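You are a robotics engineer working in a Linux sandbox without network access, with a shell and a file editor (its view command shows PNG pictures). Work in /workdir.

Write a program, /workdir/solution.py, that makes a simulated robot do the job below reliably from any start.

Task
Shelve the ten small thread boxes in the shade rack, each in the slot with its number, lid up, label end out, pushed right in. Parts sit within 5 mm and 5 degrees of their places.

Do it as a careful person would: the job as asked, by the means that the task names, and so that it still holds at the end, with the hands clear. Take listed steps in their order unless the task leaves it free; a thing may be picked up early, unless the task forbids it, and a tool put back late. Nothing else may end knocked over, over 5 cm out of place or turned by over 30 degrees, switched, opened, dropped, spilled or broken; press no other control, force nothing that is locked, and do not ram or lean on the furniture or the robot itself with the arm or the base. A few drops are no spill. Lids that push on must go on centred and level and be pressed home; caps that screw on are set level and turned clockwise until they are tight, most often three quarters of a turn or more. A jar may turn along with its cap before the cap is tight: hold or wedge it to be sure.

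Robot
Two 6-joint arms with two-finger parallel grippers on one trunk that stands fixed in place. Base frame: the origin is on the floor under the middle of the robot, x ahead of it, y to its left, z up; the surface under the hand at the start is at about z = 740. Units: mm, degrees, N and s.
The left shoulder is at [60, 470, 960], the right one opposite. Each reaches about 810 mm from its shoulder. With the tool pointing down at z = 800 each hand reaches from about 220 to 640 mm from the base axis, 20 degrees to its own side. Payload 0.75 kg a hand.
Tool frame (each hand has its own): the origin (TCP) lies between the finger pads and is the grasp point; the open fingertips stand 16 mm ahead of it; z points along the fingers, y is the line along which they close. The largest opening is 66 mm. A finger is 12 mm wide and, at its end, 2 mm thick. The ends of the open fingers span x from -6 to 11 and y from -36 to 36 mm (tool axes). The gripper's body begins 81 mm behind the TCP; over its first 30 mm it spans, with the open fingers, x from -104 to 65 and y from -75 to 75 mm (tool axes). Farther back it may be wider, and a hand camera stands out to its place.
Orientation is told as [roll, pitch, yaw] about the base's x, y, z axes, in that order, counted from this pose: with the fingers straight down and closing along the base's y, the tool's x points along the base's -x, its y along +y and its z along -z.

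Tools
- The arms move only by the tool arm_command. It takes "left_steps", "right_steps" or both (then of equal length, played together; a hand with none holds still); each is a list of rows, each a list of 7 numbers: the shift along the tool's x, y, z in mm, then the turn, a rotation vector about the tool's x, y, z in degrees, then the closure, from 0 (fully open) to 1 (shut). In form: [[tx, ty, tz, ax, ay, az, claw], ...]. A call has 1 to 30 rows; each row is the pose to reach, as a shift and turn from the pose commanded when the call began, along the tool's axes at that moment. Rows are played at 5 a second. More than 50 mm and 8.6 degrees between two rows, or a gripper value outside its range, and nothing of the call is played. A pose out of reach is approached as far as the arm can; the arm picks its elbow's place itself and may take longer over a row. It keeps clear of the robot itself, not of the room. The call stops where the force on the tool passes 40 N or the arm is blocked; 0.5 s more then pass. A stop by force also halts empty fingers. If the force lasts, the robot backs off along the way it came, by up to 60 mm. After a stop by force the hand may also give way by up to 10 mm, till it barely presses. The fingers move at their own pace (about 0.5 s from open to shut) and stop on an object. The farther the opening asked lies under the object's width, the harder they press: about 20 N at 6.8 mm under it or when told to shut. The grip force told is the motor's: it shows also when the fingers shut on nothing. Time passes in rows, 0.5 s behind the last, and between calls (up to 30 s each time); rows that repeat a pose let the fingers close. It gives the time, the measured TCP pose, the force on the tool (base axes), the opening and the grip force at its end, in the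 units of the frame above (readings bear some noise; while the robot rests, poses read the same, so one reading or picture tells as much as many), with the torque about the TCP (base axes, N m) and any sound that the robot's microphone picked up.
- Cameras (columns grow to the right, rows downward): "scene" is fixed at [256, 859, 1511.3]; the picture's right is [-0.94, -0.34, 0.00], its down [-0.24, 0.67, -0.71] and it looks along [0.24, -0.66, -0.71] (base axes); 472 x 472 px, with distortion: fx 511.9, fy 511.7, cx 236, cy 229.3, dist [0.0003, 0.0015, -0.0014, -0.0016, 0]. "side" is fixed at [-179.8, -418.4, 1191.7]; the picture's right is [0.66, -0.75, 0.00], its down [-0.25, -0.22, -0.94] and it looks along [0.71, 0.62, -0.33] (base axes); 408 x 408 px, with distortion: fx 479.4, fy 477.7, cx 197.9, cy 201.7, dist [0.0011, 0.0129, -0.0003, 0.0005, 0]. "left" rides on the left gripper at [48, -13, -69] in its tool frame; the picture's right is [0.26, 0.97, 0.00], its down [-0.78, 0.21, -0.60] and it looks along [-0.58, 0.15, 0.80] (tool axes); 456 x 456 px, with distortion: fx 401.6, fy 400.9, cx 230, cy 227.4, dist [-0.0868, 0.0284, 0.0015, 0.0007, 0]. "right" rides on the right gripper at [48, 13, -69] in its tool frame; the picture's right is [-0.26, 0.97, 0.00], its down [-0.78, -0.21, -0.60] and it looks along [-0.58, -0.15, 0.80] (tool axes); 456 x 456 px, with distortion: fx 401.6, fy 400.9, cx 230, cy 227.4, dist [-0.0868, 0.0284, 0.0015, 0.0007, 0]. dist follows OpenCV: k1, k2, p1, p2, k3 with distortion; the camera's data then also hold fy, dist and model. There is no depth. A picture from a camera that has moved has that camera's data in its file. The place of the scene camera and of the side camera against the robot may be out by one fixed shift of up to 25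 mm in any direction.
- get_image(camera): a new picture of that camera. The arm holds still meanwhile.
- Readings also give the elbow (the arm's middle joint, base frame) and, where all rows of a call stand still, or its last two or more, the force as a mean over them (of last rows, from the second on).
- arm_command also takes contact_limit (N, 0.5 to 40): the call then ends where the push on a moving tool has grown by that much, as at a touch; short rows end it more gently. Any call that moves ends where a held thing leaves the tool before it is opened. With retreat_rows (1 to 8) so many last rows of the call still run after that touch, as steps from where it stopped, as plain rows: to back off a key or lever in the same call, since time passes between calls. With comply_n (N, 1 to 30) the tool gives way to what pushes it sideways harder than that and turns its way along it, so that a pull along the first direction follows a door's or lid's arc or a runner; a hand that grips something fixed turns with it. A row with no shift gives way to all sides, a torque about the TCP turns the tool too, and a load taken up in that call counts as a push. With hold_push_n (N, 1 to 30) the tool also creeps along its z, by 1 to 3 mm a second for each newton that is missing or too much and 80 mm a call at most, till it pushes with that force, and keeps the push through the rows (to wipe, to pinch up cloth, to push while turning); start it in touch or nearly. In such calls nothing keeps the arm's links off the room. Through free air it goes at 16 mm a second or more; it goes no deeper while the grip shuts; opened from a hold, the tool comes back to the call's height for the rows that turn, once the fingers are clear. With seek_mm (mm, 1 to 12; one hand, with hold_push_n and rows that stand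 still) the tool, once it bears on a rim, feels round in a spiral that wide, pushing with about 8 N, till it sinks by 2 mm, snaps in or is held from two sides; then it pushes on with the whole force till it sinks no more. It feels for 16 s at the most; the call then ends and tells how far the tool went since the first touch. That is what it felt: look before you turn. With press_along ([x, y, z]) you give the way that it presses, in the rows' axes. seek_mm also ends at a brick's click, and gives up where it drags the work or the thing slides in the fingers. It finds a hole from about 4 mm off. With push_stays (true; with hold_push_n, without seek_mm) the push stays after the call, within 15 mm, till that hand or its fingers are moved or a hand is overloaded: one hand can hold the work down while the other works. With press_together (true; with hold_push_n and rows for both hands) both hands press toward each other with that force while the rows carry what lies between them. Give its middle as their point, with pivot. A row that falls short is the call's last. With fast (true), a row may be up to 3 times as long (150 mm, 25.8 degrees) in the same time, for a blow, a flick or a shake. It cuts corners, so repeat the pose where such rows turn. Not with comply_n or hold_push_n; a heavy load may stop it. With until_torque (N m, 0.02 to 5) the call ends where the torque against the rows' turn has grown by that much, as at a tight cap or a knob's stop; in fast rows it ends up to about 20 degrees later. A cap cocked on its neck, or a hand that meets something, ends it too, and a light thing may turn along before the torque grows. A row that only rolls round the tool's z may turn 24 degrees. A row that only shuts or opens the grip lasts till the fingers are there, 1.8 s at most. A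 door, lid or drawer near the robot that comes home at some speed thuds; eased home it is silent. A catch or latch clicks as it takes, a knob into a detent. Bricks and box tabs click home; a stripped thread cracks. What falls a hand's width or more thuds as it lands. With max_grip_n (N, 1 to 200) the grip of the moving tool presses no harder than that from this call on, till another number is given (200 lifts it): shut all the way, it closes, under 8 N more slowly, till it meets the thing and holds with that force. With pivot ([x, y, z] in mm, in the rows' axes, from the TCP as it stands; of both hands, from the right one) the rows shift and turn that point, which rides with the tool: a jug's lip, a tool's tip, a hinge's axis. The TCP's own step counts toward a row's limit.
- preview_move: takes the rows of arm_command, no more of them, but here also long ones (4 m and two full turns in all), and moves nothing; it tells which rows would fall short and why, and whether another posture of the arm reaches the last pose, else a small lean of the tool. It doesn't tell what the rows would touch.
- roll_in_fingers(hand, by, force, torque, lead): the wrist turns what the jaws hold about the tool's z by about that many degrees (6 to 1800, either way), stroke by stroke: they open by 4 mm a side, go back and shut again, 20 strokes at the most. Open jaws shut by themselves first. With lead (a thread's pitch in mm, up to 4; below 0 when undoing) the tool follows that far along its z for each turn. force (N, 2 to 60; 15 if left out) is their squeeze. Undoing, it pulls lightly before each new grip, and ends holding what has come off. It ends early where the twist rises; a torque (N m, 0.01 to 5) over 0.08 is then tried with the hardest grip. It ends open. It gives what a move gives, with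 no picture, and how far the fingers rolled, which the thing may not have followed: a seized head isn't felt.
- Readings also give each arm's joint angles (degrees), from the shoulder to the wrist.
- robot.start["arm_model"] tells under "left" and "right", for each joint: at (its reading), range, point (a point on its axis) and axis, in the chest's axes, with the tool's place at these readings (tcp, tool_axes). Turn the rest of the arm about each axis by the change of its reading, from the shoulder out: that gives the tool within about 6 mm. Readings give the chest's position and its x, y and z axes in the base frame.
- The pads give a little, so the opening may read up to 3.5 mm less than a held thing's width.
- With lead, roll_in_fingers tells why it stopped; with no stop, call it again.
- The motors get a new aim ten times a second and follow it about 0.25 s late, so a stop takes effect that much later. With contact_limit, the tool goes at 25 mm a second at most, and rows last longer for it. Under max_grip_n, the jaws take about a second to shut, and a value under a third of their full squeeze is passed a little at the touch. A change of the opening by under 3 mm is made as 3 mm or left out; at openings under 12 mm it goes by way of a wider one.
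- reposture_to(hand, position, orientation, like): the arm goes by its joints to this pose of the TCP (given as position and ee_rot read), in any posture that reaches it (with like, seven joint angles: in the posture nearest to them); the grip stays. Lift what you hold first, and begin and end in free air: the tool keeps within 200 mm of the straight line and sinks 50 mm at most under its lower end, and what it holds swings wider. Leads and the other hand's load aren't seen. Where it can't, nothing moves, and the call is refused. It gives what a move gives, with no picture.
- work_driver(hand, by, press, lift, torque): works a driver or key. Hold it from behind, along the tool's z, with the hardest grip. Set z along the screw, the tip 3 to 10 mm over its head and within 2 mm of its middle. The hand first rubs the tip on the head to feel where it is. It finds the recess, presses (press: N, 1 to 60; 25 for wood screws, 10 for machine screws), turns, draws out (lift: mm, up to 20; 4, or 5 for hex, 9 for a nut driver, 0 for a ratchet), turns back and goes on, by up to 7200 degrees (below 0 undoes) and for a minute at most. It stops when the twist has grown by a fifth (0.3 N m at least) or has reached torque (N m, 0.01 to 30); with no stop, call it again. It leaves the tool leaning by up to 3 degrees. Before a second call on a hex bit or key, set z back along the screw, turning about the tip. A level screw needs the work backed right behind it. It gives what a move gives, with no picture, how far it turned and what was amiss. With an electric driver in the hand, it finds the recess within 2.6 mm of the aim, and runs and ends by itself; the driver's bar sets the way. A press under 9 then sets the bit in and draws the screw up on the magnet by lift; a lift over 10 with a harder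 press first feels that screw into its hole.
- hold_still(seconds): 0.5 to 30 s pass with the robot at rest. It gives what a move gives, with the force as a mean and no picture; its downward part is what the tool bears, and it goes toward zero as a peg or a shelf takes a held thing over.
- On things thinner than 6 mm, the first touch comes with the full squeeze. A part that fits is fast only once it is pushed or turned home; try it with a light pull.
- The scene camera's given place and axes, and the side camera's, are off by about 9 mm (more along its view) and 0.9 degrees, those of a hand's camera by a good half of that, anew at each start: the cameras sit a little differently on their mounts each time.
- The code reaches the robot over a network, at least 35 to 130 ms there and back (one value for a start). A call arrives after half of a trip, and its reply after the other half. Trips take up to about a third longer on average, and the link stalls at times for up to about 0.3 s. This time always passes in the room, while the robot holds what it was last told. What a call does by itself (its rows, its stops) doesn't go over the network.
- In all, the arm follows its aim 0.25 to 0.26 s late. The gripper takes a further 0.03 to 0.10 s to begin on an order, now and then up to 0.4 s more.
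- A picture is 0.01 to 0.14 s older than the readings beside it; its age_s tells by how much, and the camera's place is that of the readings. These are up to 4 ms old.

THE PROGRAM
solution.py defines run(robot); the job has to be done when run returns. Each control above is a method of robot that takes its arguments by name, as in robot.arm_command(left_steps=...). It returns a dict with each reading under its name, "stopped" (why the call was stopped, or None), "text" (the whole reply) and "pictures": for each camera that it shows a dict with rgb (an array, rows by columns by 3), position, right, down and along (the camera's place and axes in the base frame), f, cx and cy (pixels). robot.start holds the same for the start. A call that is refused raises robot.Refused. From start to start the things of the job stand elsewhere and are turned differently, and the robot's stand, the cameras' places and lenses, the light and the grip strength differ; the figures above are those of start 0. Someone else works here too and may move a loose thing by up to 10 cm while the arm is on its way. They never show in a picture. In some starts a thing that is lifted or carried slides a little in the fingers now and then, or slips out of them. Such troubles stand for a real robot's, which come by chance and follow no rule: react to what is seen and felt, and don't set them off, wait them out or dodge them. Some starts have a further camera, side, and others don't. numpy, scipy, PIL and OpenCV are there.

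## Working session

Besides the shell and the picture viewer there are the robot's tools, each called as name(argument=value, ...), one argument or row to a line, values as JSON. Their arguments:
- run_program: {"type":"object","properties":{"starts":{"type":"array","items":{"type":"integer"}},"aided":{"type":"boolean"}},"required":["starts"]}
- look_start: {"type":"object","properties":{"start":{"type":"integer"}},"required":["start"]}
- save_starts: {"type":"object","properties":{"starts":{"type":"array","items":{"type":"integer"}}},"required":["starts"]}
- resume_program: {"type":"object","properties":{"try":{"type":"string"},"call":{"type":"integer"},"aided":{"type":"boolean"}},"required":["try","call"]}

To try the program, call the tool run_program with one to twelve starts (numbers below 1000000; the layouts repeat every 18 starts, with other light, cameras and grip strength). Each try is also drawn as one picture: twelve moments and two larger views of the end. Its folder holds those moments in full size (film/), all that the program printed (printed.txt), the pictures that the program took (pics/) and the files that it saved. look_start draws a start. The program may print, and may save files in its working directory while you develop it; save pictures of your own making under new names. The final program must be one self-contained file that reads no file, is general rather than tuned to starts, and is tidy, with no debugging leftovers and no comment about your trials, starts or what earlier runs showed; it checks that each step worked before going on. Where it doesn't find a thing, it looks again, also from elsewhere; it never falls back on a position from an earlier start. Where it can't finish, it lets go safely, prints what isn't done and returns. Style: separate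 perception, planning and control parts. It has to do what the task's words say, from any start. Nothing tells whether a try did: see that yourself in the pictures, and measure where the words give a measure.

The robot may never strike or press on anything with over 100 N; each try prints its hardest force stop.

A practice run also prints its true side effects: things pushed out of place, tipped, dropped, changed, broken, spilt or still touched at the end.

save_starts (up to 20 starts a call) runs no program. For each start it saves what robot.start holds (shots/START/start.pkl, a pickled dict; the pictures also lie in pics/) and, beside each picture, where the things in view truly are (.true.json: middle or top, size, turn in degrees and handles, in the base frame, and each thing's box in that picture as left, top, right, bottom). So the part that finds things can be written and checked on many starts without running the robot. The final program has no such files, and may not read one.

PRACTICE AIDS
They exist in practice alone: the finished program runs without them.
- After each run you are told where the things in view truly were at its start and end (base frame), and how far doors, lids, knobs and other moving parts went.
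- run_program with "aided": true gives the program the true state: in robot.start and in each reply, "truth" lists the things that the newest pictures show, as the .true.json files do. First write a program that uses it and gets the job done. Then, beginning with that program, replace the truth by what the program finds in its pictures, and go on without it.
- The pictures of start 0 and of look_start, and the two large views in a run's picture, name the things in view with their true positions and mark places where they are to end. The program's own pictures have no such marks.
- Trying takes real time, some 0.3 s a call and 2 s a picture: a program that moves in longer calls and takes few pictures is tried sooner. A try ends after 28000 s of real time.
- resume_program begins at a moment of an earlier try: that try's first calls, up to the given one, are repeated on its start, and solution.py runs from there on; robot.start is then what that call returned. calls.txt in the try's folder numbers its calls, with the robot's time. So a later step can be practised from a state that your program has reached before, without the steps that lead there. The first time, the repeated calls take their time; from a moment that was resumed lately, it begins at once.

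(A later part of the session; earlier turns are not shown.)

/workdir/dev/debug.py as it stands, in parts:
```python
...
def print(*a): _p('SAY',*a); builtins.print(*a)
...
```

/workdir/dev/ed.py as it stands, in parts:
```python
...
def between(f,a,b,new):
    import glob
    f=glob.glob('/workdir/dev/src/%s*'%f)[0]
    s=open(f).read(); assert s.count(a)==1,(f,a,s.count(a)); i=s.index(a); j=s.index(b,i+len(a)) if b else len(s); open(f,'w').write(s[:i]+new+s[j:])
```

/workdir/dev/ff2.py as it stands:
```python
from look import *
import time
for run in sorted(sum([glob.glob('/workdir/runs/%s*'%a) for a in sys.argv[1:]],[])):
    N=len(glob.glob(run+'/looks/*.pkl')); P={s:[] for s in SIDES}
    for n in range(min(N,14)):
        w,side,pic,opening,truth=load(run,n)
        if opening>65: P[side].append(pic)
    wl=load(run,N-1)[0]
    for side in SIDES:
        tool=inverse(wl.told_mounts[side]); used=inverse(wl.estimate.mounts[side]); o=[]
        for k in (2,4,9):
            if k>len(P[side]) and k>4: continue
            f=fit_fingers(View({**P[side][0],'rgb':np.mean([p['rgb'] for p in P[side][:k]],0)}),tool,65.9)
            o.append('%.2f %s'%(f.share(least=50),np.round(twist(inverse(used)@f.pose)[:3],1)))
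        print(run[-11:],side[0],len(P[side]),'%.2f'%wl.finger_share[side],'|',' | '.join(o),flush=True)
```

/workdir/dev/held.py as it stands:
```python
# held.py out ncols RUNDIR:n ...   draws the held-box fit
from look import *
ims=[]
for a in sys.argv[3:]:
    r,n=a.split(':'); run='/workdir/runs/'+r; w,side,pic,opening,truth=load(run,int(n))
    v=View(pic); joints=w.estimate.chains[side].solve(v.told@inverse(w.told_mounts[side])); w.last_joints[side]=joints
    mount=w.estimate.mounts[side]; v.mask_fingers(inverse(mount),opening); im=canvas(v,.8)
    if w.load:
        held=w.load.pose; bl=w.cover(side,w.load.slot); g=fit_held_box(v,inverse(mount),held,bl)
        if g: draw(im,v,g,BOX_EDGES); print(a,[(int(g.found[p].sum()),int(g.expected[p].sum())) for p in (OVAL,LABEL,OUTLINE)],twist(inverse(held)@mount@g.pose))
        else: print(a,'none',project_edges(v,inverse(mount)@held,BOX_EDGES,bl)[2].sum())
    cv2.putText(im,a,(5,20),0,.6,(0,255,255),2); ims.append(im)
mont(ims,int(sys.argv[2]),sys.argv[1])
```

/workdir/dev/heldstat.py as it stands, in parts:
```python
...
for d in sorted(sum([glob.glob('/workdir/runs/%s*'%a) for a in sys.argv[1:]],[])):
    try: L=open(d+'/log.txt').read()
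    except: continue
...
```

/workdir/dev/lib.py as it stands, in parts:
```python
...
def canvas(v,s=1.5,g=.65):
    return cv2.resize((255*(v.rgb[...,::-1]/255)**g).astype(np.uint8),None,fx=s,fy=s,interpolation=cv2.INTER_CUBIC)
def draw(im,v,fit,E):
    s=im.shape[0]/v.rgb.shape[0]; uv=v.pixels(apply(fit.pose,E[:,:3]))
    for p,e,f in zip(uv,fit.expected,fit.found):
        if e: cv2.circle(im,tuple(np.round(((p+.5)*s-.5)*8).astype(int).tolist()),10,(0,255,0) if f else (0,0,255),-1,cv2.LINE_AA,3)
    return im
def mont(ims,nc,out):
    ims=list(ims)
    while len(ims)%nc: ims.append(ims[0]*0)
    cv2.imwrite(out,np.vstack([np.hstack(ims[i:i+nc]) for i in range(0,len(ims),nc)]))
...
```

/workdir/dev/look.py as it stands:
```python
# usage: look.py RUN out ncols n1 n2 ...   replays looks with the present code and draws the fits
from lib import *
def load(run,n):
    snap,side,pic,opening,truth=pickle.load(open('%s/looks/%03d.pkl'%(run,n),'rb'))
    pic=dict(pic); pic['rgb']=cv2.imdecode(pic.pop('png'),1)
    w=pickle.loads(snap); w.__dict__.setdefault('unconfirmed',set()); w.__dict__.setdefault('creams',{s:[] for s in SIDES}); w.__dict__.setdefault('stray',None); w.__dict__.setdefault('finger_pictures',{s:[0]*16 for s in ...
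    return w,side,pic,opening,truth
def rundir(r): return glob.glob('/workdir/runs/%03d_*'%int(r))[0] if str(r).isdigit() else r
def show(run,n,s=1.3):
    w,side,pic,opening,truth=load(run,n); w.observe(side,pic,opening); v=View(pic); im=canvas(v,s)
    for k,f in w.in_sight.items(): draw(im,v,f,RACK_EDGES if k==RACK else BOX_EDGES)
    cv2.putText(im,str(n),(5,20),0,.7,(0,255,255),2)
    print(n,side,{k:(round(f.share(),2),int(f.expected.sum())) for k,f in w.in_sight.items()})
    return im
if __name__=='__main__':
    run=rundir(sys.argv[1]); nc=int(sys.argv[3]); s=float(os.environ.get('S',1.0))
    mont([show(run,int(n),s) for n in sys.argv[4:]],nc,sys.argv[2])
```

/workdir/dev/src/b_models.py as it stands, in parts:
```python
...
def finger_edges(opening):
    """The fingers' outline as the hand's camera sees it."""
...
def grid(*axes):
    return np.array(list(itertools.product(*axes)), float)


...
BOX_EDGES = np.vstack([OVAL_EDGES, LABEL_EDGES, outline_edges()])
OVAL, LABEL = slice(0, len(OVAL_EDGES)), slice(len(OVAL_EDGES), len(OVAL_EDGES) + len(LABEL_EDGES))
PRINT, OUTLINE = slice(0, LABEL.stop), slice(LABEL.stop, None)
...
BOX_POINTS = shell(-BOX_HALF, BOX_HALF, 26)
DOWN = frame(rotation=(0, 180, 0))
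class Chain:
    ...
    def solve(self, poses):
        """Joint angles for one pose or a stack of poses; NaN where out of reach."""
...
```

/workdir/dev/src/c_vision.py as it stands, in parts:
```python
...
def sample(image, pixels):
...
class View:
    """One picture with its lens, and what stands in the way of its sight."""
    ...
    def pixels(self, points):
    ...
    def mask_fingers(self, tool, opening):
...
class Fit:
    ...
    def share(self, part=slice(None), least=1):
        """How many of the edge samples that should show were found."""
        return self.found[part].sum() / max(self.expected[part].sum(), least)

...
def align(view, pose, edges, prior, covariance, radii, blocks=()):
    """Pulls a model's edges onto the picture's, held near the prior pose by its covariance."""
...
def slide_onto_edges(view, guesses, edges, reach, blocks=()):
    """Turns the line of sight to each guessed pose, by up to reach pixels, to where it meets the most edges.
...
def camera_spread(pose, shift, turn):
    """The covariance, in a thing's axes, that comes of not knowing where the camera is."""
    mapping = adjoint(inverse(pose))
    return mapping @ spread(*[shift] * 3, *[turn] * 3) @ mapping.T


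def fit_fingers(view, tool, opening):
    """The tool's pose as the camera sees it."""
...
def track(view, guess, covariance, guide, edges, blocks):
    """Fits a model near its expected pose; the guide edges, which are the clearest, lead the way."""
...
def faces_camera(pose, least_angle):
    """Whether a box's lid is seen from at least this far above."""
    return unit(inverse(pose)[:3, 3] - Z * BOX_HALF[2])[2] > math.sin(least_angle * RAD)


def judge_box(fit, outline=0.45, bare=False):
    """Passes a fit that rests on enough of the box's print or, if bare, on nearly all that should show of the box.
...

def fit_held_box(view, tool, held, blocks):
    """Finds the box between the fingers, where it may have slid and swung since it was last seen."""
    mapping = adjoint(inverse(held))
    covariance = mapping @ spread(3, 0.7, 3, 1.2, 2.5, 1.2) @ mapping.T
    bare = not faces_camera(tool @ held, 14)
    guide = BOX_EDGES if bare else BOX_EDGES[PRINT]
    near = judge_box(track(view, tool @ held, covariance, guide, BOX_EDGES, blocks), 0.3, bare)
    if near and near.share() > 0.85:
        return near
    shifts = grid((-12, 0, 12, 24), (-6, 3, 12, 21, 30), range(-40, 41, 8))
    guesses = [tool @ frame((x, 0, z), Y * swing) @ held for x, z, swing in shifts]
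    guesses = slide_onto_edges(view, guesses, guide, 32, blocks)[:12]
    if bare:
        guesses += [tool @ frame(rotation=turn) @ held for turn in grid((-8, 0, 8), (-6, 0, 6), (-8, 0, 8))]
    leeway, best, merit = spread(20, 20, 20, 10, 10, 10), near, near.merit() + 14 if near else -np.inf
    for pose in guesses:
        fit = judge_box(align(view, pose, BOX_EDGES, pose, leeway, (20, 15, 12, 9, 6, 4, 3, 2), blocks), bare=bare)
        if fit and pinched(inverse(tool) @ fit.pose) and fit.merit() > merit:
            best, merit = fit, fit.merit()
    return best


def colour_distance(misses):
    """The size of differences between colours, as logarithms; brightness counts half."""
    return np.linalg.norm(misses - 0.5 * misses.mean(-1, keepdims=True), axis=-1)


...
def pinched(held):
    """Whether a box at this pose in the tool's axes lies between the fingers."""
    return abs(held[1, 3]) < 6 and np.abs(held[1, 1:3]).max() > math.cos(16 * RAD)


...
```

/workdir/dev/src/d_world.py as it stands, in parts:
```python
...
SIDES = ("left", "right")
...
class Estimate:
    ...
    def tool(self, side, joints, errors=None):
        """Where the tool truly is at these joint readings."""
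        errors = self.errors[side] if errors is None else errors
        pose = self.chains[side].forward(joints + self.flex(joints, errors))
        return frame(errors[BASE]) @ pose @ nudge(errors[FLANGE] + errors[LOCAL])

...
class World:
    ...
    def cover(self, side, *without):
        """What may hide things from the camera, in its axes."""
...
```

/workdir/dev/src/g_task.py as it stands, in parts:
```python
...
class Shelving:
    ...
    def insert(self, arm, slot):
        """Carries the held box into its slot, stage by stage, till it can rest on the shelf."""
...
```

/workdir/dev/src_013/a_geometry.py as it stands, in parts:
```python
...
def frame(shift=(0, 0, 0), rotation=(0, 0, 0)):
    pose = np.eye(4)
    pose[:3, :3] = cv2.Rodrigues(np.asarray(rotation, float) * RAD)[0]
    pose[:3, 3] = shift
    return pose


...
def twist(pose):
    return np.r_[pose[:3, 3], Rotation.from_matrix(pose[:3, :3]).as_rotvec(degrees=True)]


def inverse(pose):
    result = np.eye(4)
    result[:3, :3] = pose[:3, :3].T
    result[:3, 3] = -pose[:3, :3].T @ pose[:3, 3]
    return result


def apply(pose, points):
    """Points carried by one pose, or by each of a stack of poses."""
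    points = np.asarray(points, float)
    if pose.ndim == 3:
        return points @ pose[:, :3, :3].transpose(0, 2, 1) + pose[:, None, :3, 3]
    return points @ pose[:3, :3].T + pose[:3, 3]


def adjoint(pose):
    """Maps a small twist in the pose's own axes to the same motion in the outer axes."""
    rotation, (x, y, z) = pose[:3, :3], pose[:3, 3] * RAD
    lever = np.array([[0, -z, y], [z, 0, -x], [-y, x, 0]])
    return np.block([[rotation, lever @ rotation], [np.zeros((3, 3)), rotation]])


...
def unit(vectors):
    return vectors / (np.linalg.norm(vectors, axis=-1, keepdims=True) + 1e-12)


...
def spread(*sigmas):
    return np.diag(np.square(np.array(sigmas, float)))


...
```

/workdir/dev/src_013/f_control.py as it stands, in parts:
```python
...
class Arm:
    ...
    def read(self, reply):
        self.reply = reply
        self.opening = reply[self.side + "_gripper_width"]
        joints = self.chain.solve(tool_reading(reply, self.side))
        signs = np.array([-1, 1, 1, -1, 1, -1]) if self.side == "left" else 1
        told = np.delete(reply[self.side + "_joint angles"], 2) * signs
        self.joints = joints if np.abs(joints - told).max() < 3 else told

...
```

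View /workdir/v/h.png

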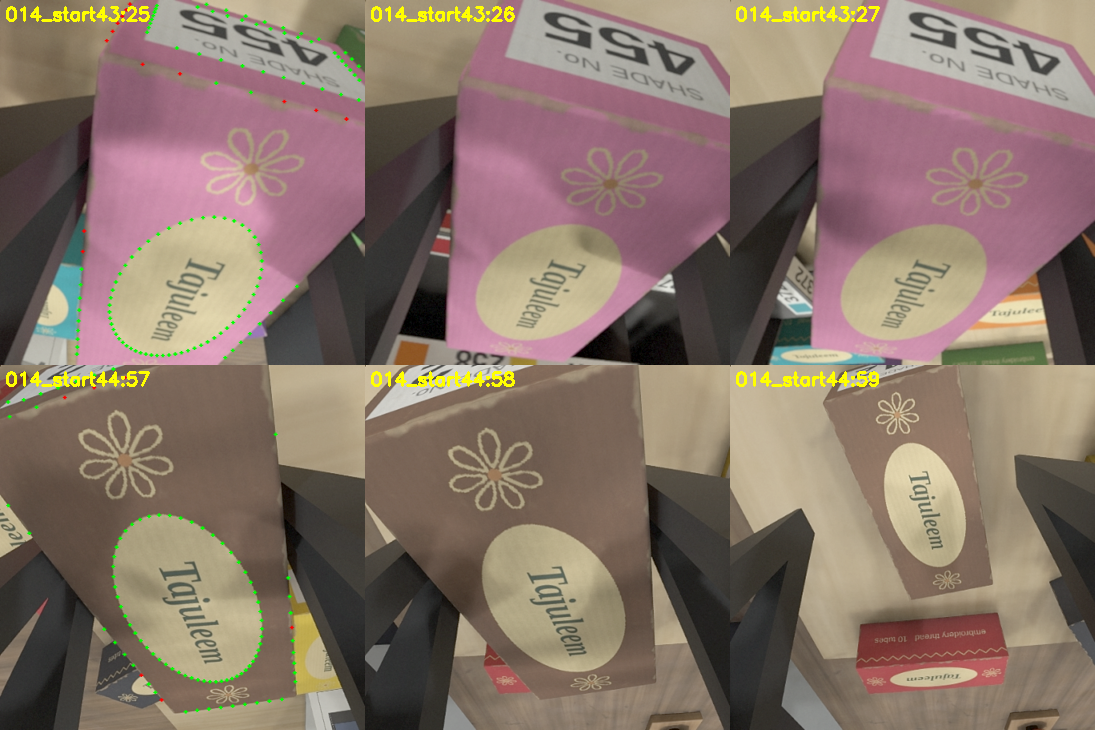

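```bash
cd /workdir/dev; export OMP_NUM_THREADS=1 OPENBLAS_NUM_THREADS=1; cat > hd.py <<'EOF'
from look import *
ims=[]
for a in sys.argv[3:]:
    r,n=a.split(':'); run='/workdir/runs/'+r; w,side,pic,opening,truth=load(run,int(n))
    v=View(pic); joints=w.estimate.chains[side].solve(v.told@inverse(w.told_mounts[side])); w.last_joints[side]=joints
    mount=w.estimate.mounts[side]; tool=inverse(mount); v.mask_fingers(tool,opening)
    held=w.load.pose; bl=w.cover(side,w.load.slot)
    sh=lambda g:([(int(g.found[p].sum()),int(g.expected[p].sum())) for p in (OVAL,LABEL,OUTLINE)],twist(inverse(mount@g.pose)@DOWN).round(1))
    mapping = adjoint(inverse(held)); covariance = mapping @ spread(3, 0.7, 3, 1.2, 2.5, 1.2) @ mapping.T
    g=track(v,tool@held,covariance,BOX_EDGES[PRINT],BOX_EDGES,bl); print(a,twist(inverse(held)@DOWN),*sh(g)); ims.append(draw(canvas(v,.9),v,g,BOX_EDGES))
    shifts = grid((-12, 0, 12, 24), (-6, 3, 12, 21, 30), range(-40, 41, 8))
    guesses = [tool @ frame((x, 0, z), Y * swing) @ held for x, z, swing in shifts]
    guesses = slide_onto_edges(v, guesses, BOX_EDGES[PRINT], 32, bl)[:12]
    F=[align(v, pose, BOX_EDGES, pose, spread(20, 20, 20, 10, 10, 10), (20, 15, 12, 9, 6, 4, 3, 2), bl) for pose in guesses]
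    for p,g in list(zip(guesses,F))[:6]: print('   ',twist(inverse(mount@p)@DOWN).round(1),*sh(g))
    ims.append(draw(canvas(v,.9),v,max(F,key=Fit.merit),BOX_EDGES))
mont(ims,int(sys.argv[2]),sys.argv[1])
EOF
python hd.py /workdir/v/h.png 2 014_start43:26 014_start44:58; cat allheld.py
```

```text
014_start43:26 [-27.97   0.03   1.97   0.2   -5.88   0.07] [(10, 56), (25, 34), (13, 42)] [-27.7  -0.    1.5   0.7  -5.4   0.1]
    [-21.2  -1.4  14.5  -0.5 -47.4  -0.8] [(0, 9), (9, 12), (3, 11)] [-21.6  -4.9  11.1  -5.5 -41.7  -5.8]
    [-14.4  -2.5   4.1  -1.4 -37.7  -1.2] [(1, 7), (8, 9), (2, 9)] [-15.9  -4.8   5.2  -4.4 -38.   -4. ]
    [-18.9   0.8   4.3   0.3  -3.6   1. ] [(27, 56), (0, 0), (5, 24)] [-16.5   0.9   2.2   0.7  -6.4   1.5]
    [-14.4  -2.6   8.7  -1.1 -47.8  -1.6] [(0, 0), (0, 7), (0, 6)] [-11.2  -2.4   7.6  -4.7 -47.8   0.3]
    [ -7.9   5.9  19.5   4.4 -48.6   3. ] [(4, 17), (4, 4), (4, 6)] [ -8.9   3.2  18.8   3.4 -46.9   2.1]
    [-24.9  -0.3  -3.4  -0.  -29.8  -0.2] [(2, 9), (14, 22), (2, 14)] [-25.   -1.2  -3.4  -2.5 -30.2  -1. ]
014_start44:58 [-14.27  -0.05   3.27  -0.68  -5.46  -0.63] [(33, 56), (1, 11), (23, 34)] [-12.2  -0.5   3.5  -2.7  -8.8  -0.2]
    [-17.7   0.5   3.2  -0.1 -10.8  -0.9] [(56, 56), (2, 23), (19, 45)] [-17.9   3.1   6.9   7.   -7.8  -4.9]
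    [-17.7   0.    3.8  -0.4  -2.9  -1. ] [(27, 56), (8, 17), (12, 39)] [-15.9  -1.1   2.7  -2.7  -5.9  -1. ]
    [-6.9 -0.5  4.1 -0.5 -2.  -1.2] [(30, 50), (0, 0), (8, 27)] [-3.8 -3.4  0.9 -8.6 -7.5  2.6]
    [-24.6   4.7  20.1   1.4 -28.7   1.5] [(28, 56), (1, 24), (6, 52)] [-25.1   4.8  20.1  -0.5 -28.6   1. ]
    [-0.6 -2.1 -0.1 -1.6 -6.6 -1.4] [(25, 49), (0, 0), (5, 24)] [-1.4 -3.2  0.2 -7.9 -6.7  1.2]
    [  7.7   7.   15.5   1.8 -45.2   3.6] [(15, 44), (1, 9), (3, 21)] [ -3.6   5.6  14.   -2.7 -37.9  13.5]
from look import *
import time
for run in sorted(glob.glob('/workdir/runs/%s*'%sys.argv[1])):
    out=[]
    for f in sorted(glob.glob(run+'/looks/*.pkl')):
        n=int(f[-7:-4]); w,side,pic,opening,truth=load(run,n)
        if not(w.load and w.load.side==side): continue
        v=View(pic); mount=w.estimate.mounts[side]; v.mask_fingers(inverse(mount),opening)
        w.last_joints[side]=w.estimate.chains[side].solve(v.told@inverse(w.told_mounts[side])); t=time.time()
        g=fit_held_box(v,inverse(mount),w.load.pose,w.cover(side,w.load.slot)); t=time.time()-t
        if g is None: print(run[-8:],n,'NONE'); continue
        d=twist(mount@g.pose@inverse(w.load.pose)); out.append((g.share(PRINT),g.share(OUTLINE),t))
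        if np.abs(d).max()>5: print(run[-8:],n,d,np.round(out[-1],2))
    print(run[-8:],len(out),np.quantile(out,[0,.1,.5],axis=0).T.ravel())
```

View /workdir/v/h.png

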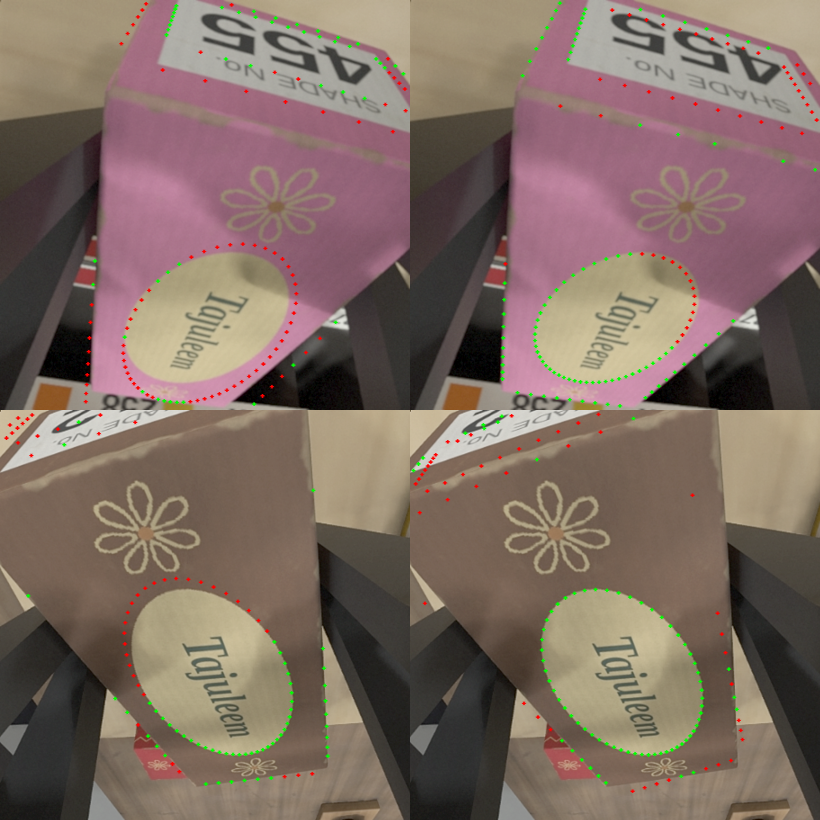

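```bash
cd /workdir/dev; export OMP_NUM_THREADS=1 OPENBLAS_NUM_THREADS=1; cp -r src src_014; cat > /tmp/e.py <<'EOF'
import sys; sys.path.insert(0,'/workdir/dev')
from ed import *
between('c','def fit_held_box(','def colour_distance(','''def slide_in_fingers(view, tool, held, edges):
    """Shifts and swings a held box in the plane of the pads to where its edges meet the picture's.

    Gives the best pose for each swing, the best first.
    """
    shifts = grid(np.arange(-20, 30, 1.5), (0,), np.arange(-12, 34, 1.5))
    signed, matches = edges[:, 15] > 0, []
    for swing in range(-44, 45, 2):
        pose = tool @ frame(rotation=Y * swing) @ held
        points = apply(pose, edges[:, :3]) + (shifts @ tool[:3, :3].T)[:, None]
        bright, first, second = (edges[:, column:column + 3] @ pose[:3, :3].T for column in (3, 9, 12))
        facing = np.minimum((unit(points) * first).sum(-1), (unit(points) * second).sum(-1)) < -0.13
        inside, outside = view.pixels(points + 1.1 * bright), view.pixels(points - 1.1 * bright)
        rise = np.tanh((sample(view.pale, inside) - sample(view.pale, outside)) / 18)
        seen = facing & (sample(view.free, inside) > 0.99)
        scores = (seen * (np.where(signed, rise, np.abs(rise)) - 0.35)).sum(1)
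        matches.append((scores.max(), tool @ frame(shifts[scores.argmax()], Y * swing) @ held))
    return [pose for _, pose in sorted(matches, key=lambda match: -match[0])]


def fit_held_box(view, tool, held, blocks):
    """Finds the box between the fingers, where it may have slid and swung since it was last seen."""
    mapping = adjoint(inverse(held))
    covariance = mapping @ spread(3, 0.7, 3, 1.2, 2.5, 1.2) @ mapping.T
    bare = not faces_camera(tool @ held, 14)
    guide = BOX_EDGES if bare else BOX_EDGES[PRINT]
    near = judge_box(track(view, tool @ held, covariance, guide, BOX_EDGES, blocks), 0.3, bare)
    if near and near.share() > 0.85:
        return near
    guesses = slide_in_fingers(view, tool, held, BOX_EDGES[::2])[:10]
    if bare:
        guesses += [tool @ frame(rotation=turn) @ held for turn in grid((-8, 0, 8), (-6, 0, 6), (-8, 0, 8))]
    leeway, best, merit = spread(20, 20, 20, 10, 10, 10), near, near.merit() + 14 if near else -np.inf
    for pose, radii in itertools.product(guesses, ((9, 6, 4, 3, 2), (20, 15, 12, 9, 6, 4, 3, 2))):
        fit = judge_box(align(view, pose, BOX_EDGES, pose, leeway, radii, blocks), bare=bare)
        if fit and pinched(inverse(tool) @ fit.pose) and fit.merit() > merit:
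            best, merit = fit, fit.merit()
    return best


''')
EOF
python /tmp/e.py; grep -n "def colour_distance" src/c_vision.py; cat > hp.py <<'EOF'
from look import *
import time,re
old=open('/workdir/dev/src_014/c_vision.py').read(); old=old[old.index('def fit_held_box'):old.index('def colour_distance')].replace('fit_held_box','old_fit'); exec(old)
rng=np.random.default_rng(int(sys.argv[2])); R={}
for run in sorted(glob.glob('/workdir/runs/%s*'%sys.argv[1])):
    L=[int(m) for m in re.findall(r'look (\d+) .*held .* True',open(run+'/log.txt').read())]
    for n in rng.choice(L,6,replace=False):
        w,side,pic,opening,truth=load(run,n)
        v=View(pic); mount=w.estimate.mounts[side]; tool=inverse(mount); v.mask_fingers(tool,opening)
        w.last_joints[side]=w.estimate.chains[side].solve(v.told@inverse(w.told_mounts[side])); bl=w.cover(side,w.load.slot)
        g=old_fit(v,tool,w.load.pose,bl); ref=mount@g.pose
        for kind,(x,z,s) in (('small',(rng.normal(0,3.5),rng.normal(2,3.5),rng.normal(0,4))),('large',(rng.uniform(-14,24),rng.uniform(-5,28),rng.uniform(-35,35)))):
            held=inverse(frame((x,0,z),Y*s))@ref
            for name,f in (('old',old_fit),('new',fit_held_box)):
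                t=time.time(); h=f(v,tool,held,bl); t=time.time()-t
                e=None if h is None else np.abs(apply(h.pose,BOX_POINTS)-apply(g.pose,BOX_POINTS)).max()
                res='none' if e is None else 'ok' if e<1.5 else 'wrong'
                R.setdefault((kind,name),[]).append((res,t))
                if res!='ok' and name=='new': print(run[-11:],n,kind,res,e,np.round((x,z,s),1),twist(inverse(ref)@DOWN).round(),w.load.slot)
for k,v in R.items(): print(k,{r:sum(a==r for a,_ in v) for r in ('ok','none','wrong')},'%.2fs'%np.max([t for _,t in v]))
EOF
python hp.py 013 1 > /tmp/a.txt 2>&1 & python hp.py 014 2 > /tmp/b.txt 2>&1; wait; cat /tmp/a.txt /tmp/b.txt; python held.py /workdir/v/h.png 3 014_start43:{26,27} 014_start44:58 013_start26:75
```

```text
340:def colour_distance(misses):
('small', 'old') {'ok': 68, 'none': 4, 'wrong': 0} 1.50s
('small', 'new') {'ok': 72, 'none': 0, 'wrong': 0} 2.81s
('large', 'old') {'ok': 64, 'none': 8, 'wrong': 0} 1.47s
('large', 'new') {'ok': 72, 'none': 0, 'wrong': 0} 2.82s
('small', 'old') {'ok': 68, 'none': 4, 'wrong': 0} 1.21s
('small', 'new') {'ok': 72, 'none': 0, 'wrong': 0} 2.48s
('large', 'old') {'ok': 60, 'none': 11, 'wrong': 1} 1.54s
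('large', 'new') {'ok': 72, 'none': 0, 'wrong': 0} 2.79s
014_start43:26 [(56, 56), (35, 35), (42, 52)] [ 0.58  0.02 -2.93  0.05  4.63  0.05]
014_start43:27 [(56, 56), (35, 35), (41, 52)] [ 0.58  0.01 -2.94  0.04  4.66  0.04]
014_start44:58 [(56, 56), (18, 18), (35, 40)] [ 0.4  -0.16 -1.92 -0.15  4.1  -0.34]
013_start26:75 none 131
```

```bash
cd /workdir/dev; export OMP_NUM_THREADS=1 OPENBLAS_NUM_THREADS=1; cat > hq.py <<'EOF'
from look import *
import time,re
old=open('/workdir/dev/src_014/c_vision.py').read(); old=old[old.index('def fit_held_box'):old.index('def colour_distance')].replace('fit_held_box','old_fit'); exec(old)
for run in sorted(sum([glob.glob('/workdir/runs/%s*'%a) for a in sys.argv[1:]],[])):
    c=0
    for n in [int(m) for m in re.findall(r'look (\d+) .*held ',open(run+'/log.txt').read())]:
        w,side,pic,opening,truth=load(run,n)
        v=View(pic); mount=w.estimate.mounts[side]; tool=inverse(mount); v.mask_fingers(tool,opening)
        w.last_joints[side]=w.estimate.chains[side].solve(v.told@inverse(w.told_mounts[side])); bl=w.cover(side,w.load.slot)
        g,h=(f(v,tool,w.load.pose,bl) for f in (old_fit,fit_held_box)); c+=1
        if g is None or h is None or np.abs(apply(h.pose,BOX_POINTS)-apply(g.pose,BOX_POINTS)).max()>1:
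            print(run[-11:],n,'q',w.load.quarter,*[None if k is None else (k.merit(),round(k.share(),2),twist(mount@k.pose@inverse(w.load.pose)).round(1).tolist()) for k in (g,h)])
    print(run[-11:],c,flush=True)
EOF
python hq.py 011 014 > /tmp/a.txt 2>&1 & python hq.py 012 013 > /tmp/b.txt 2>&1; wait; cat /tmp/a.txt /tmp/b.txt | grep " q "; python ff.py /workdir/v/ff.png 3 014_start42:{0,2,3}; python ff2.py 014_start42
```

```text
014_start43 26 q 0 None (123, np.float64(0.93), [-0.8, -0.0, 0.8, -0.1, 4.6, -0.0])
014_start43 27 q 0 None (121, np.float64(0.92), [-0.8, -0.0, 0.8, -0.0, 4.7, -0.0])
014_start44 58 q 0 None (104, np.float64(0.96), [-0.6, -0.1, 1.0, 0.2, 4.1, 0.3])
/012_start5 59 q 3 None None
/012_start8 45 q 3 None (32, np.float64(0.97), [3.3, 0.2, 19.5, 0.2, -0.4, 0.1])
013_start26 75 q 0 None None
014_start42:0 left 65.9 0.6274509803921569 51 [ -2.16  -3.94 -18.83   0.17   0.24   0.26] [ 13.67  -5.5  -12.6   -0.29   0.25   0.06]
014_start42:2 left 65.9 0.5769230769230769 52 [ -1.22  -4.91 -17.16  -0.07  -0.19  -0.  ] [ 13.26  -5.09 -10.88   0.13  -0.1    0.12]
014_start42:3 left 65.9 0.6 48 [ -2.07  -3.79 -19.98  -0.07  -0.12   0.15] [ 13.81  -6.   -13.81  -0.01  -0.07   0.19]
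014_start42 l 11 0.86 | 0.69 [-1.3  2.3  4.4] | 0.65 [-1.5  2.5  4.7] | 0.65 [-1.4  2.4  4.5]
014_start42 r 3 1.00 | 1.00 [0. 0. 0.] | 0.99 [-0.  0.  0.]
```

```bash
cd /workdir/dev; export OMP_NUM_THREADS=1 OPENBLAS_NUM_THREADS=1; cat > ff3.py <<'EOF'
from look import *
o=[]
for run in sorted(glob.glob('/workdir/runs/01[034]*')):
    N=len(glob.glob(run+'/looks/*.pkl')); w=load(run,N-1)[0]
    for s in SIDES: o.append(twist(inverse(w.told_mounts[s])@w.estimate.mounts[s]))
o=np.array(o); print(o.std(0),np.abs(o).max(0)); print(o[np.argsort(-np.abs(o[:,2]))[:6]])
run='/workdir/runs/014_start42'; P=[]
for n in range(40):
    w,side,pic,opening,truth=load(run,n)
    if opening>65 and side=='left' and len(P)<16: P.append(pic); print(n,round(w.finger_share['left'],2),twist(inverse(w.told_mounts[side])@w.estimate.mounts[side]))
v=View({**P[0],'rgb':np.mean([p['rgb'] for p in P[:6]],0)}); w=load(run,60)[0]; E=finger_edges(65.9)
f=align(v,inverse(w.estimate.mounts['left']),E,inverse(w.told_mounts['left']),camera_spread(inverse(w.told_mounts['left']),9,.4),(5,3,2,2)); print(f.share(),f.expected.sum(),twist(inverse(w.told_mounts['left'])@inverse(f.pose)))
g=fit_fingers(v,inverse(w.told_mounts['left']),65.9)
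mont([draw(canvas(v,1,.5),v,k,E) for k in (f,g)],2,'/workdir/v/ff.png')
EOF
python ff3.py
```

```text
[3.42 3.49 5.87 0.19 0.25 0.35] [ 9.26  9.04 23.52  0.63  0.59  1.41]
[[  3.77   2.73  23.52  -0.12  -0.16   0.33]
 [  1.95  -1.39  11.6   -0.26   0.43   0.22]
 [ -1.44   1.49 -11.32  -0.21  -0.12  -0.21]
 [  4.37   1.17 -11.07   0.18   0.4    0.54]
 [ -4.08  -3.    10.93   0.16  -0.28  -0.2 ]
 [ -2.51  -3.82  10.79   0.22  -0.43   0.52]]
0 0.0 [0. 0. 0. 0. 0. 0.]
2 0.63 [ 2.1   3.99 18.83 -0.17 -0.24 -0.26]
3 0.69 [ 1.51  4.19 18.87  0.17  0.24 -0.34]
4 0.69 [ 1.51  4.19 18.87  0.17  0.24 -0.34]
5 0.69 [ 1.51  4.19 18.87  0.17  0.24 -0.34]
6 0.69 [ 1.51  4.19 18.87  0.17  0.24 -0.34]
7 0.69 [ 1.51  4.19 18.87  0.17  0.24 -0.34]
8 0.69 [ 1.51  4.19 18.87  0.17  0.24 -0.34]
9 0.69 [ 1.51  4.19 18.87  0.17  0.24 -0.34]
10 0.69 [ 1.51  4.19 18.87  0.17  0.24 -0.34]
13 0.69 [ 1.51  4.19 18.87  0.17  0.24 -0.34]
14 0.69 [ 1.51  4.19 18.87  0.17  0.24 -0.34]
20 0.69 [ 1.51  4.19 18.87  0.17  0.24 -0.34]
21 0.86 [ 3.77  2.73 23.52 -0.12 -0.16  0.33]
22 0.86 [ 3.77  2.73 23.52 -0.12 -0.16  0.33]
28 0.86 [ 3.77  2.73 23.52 -0.12 -0.16  0.33]
1.0 43 [ 3.78  2.81 23.56 -0.07 -0.16  0.31]
```

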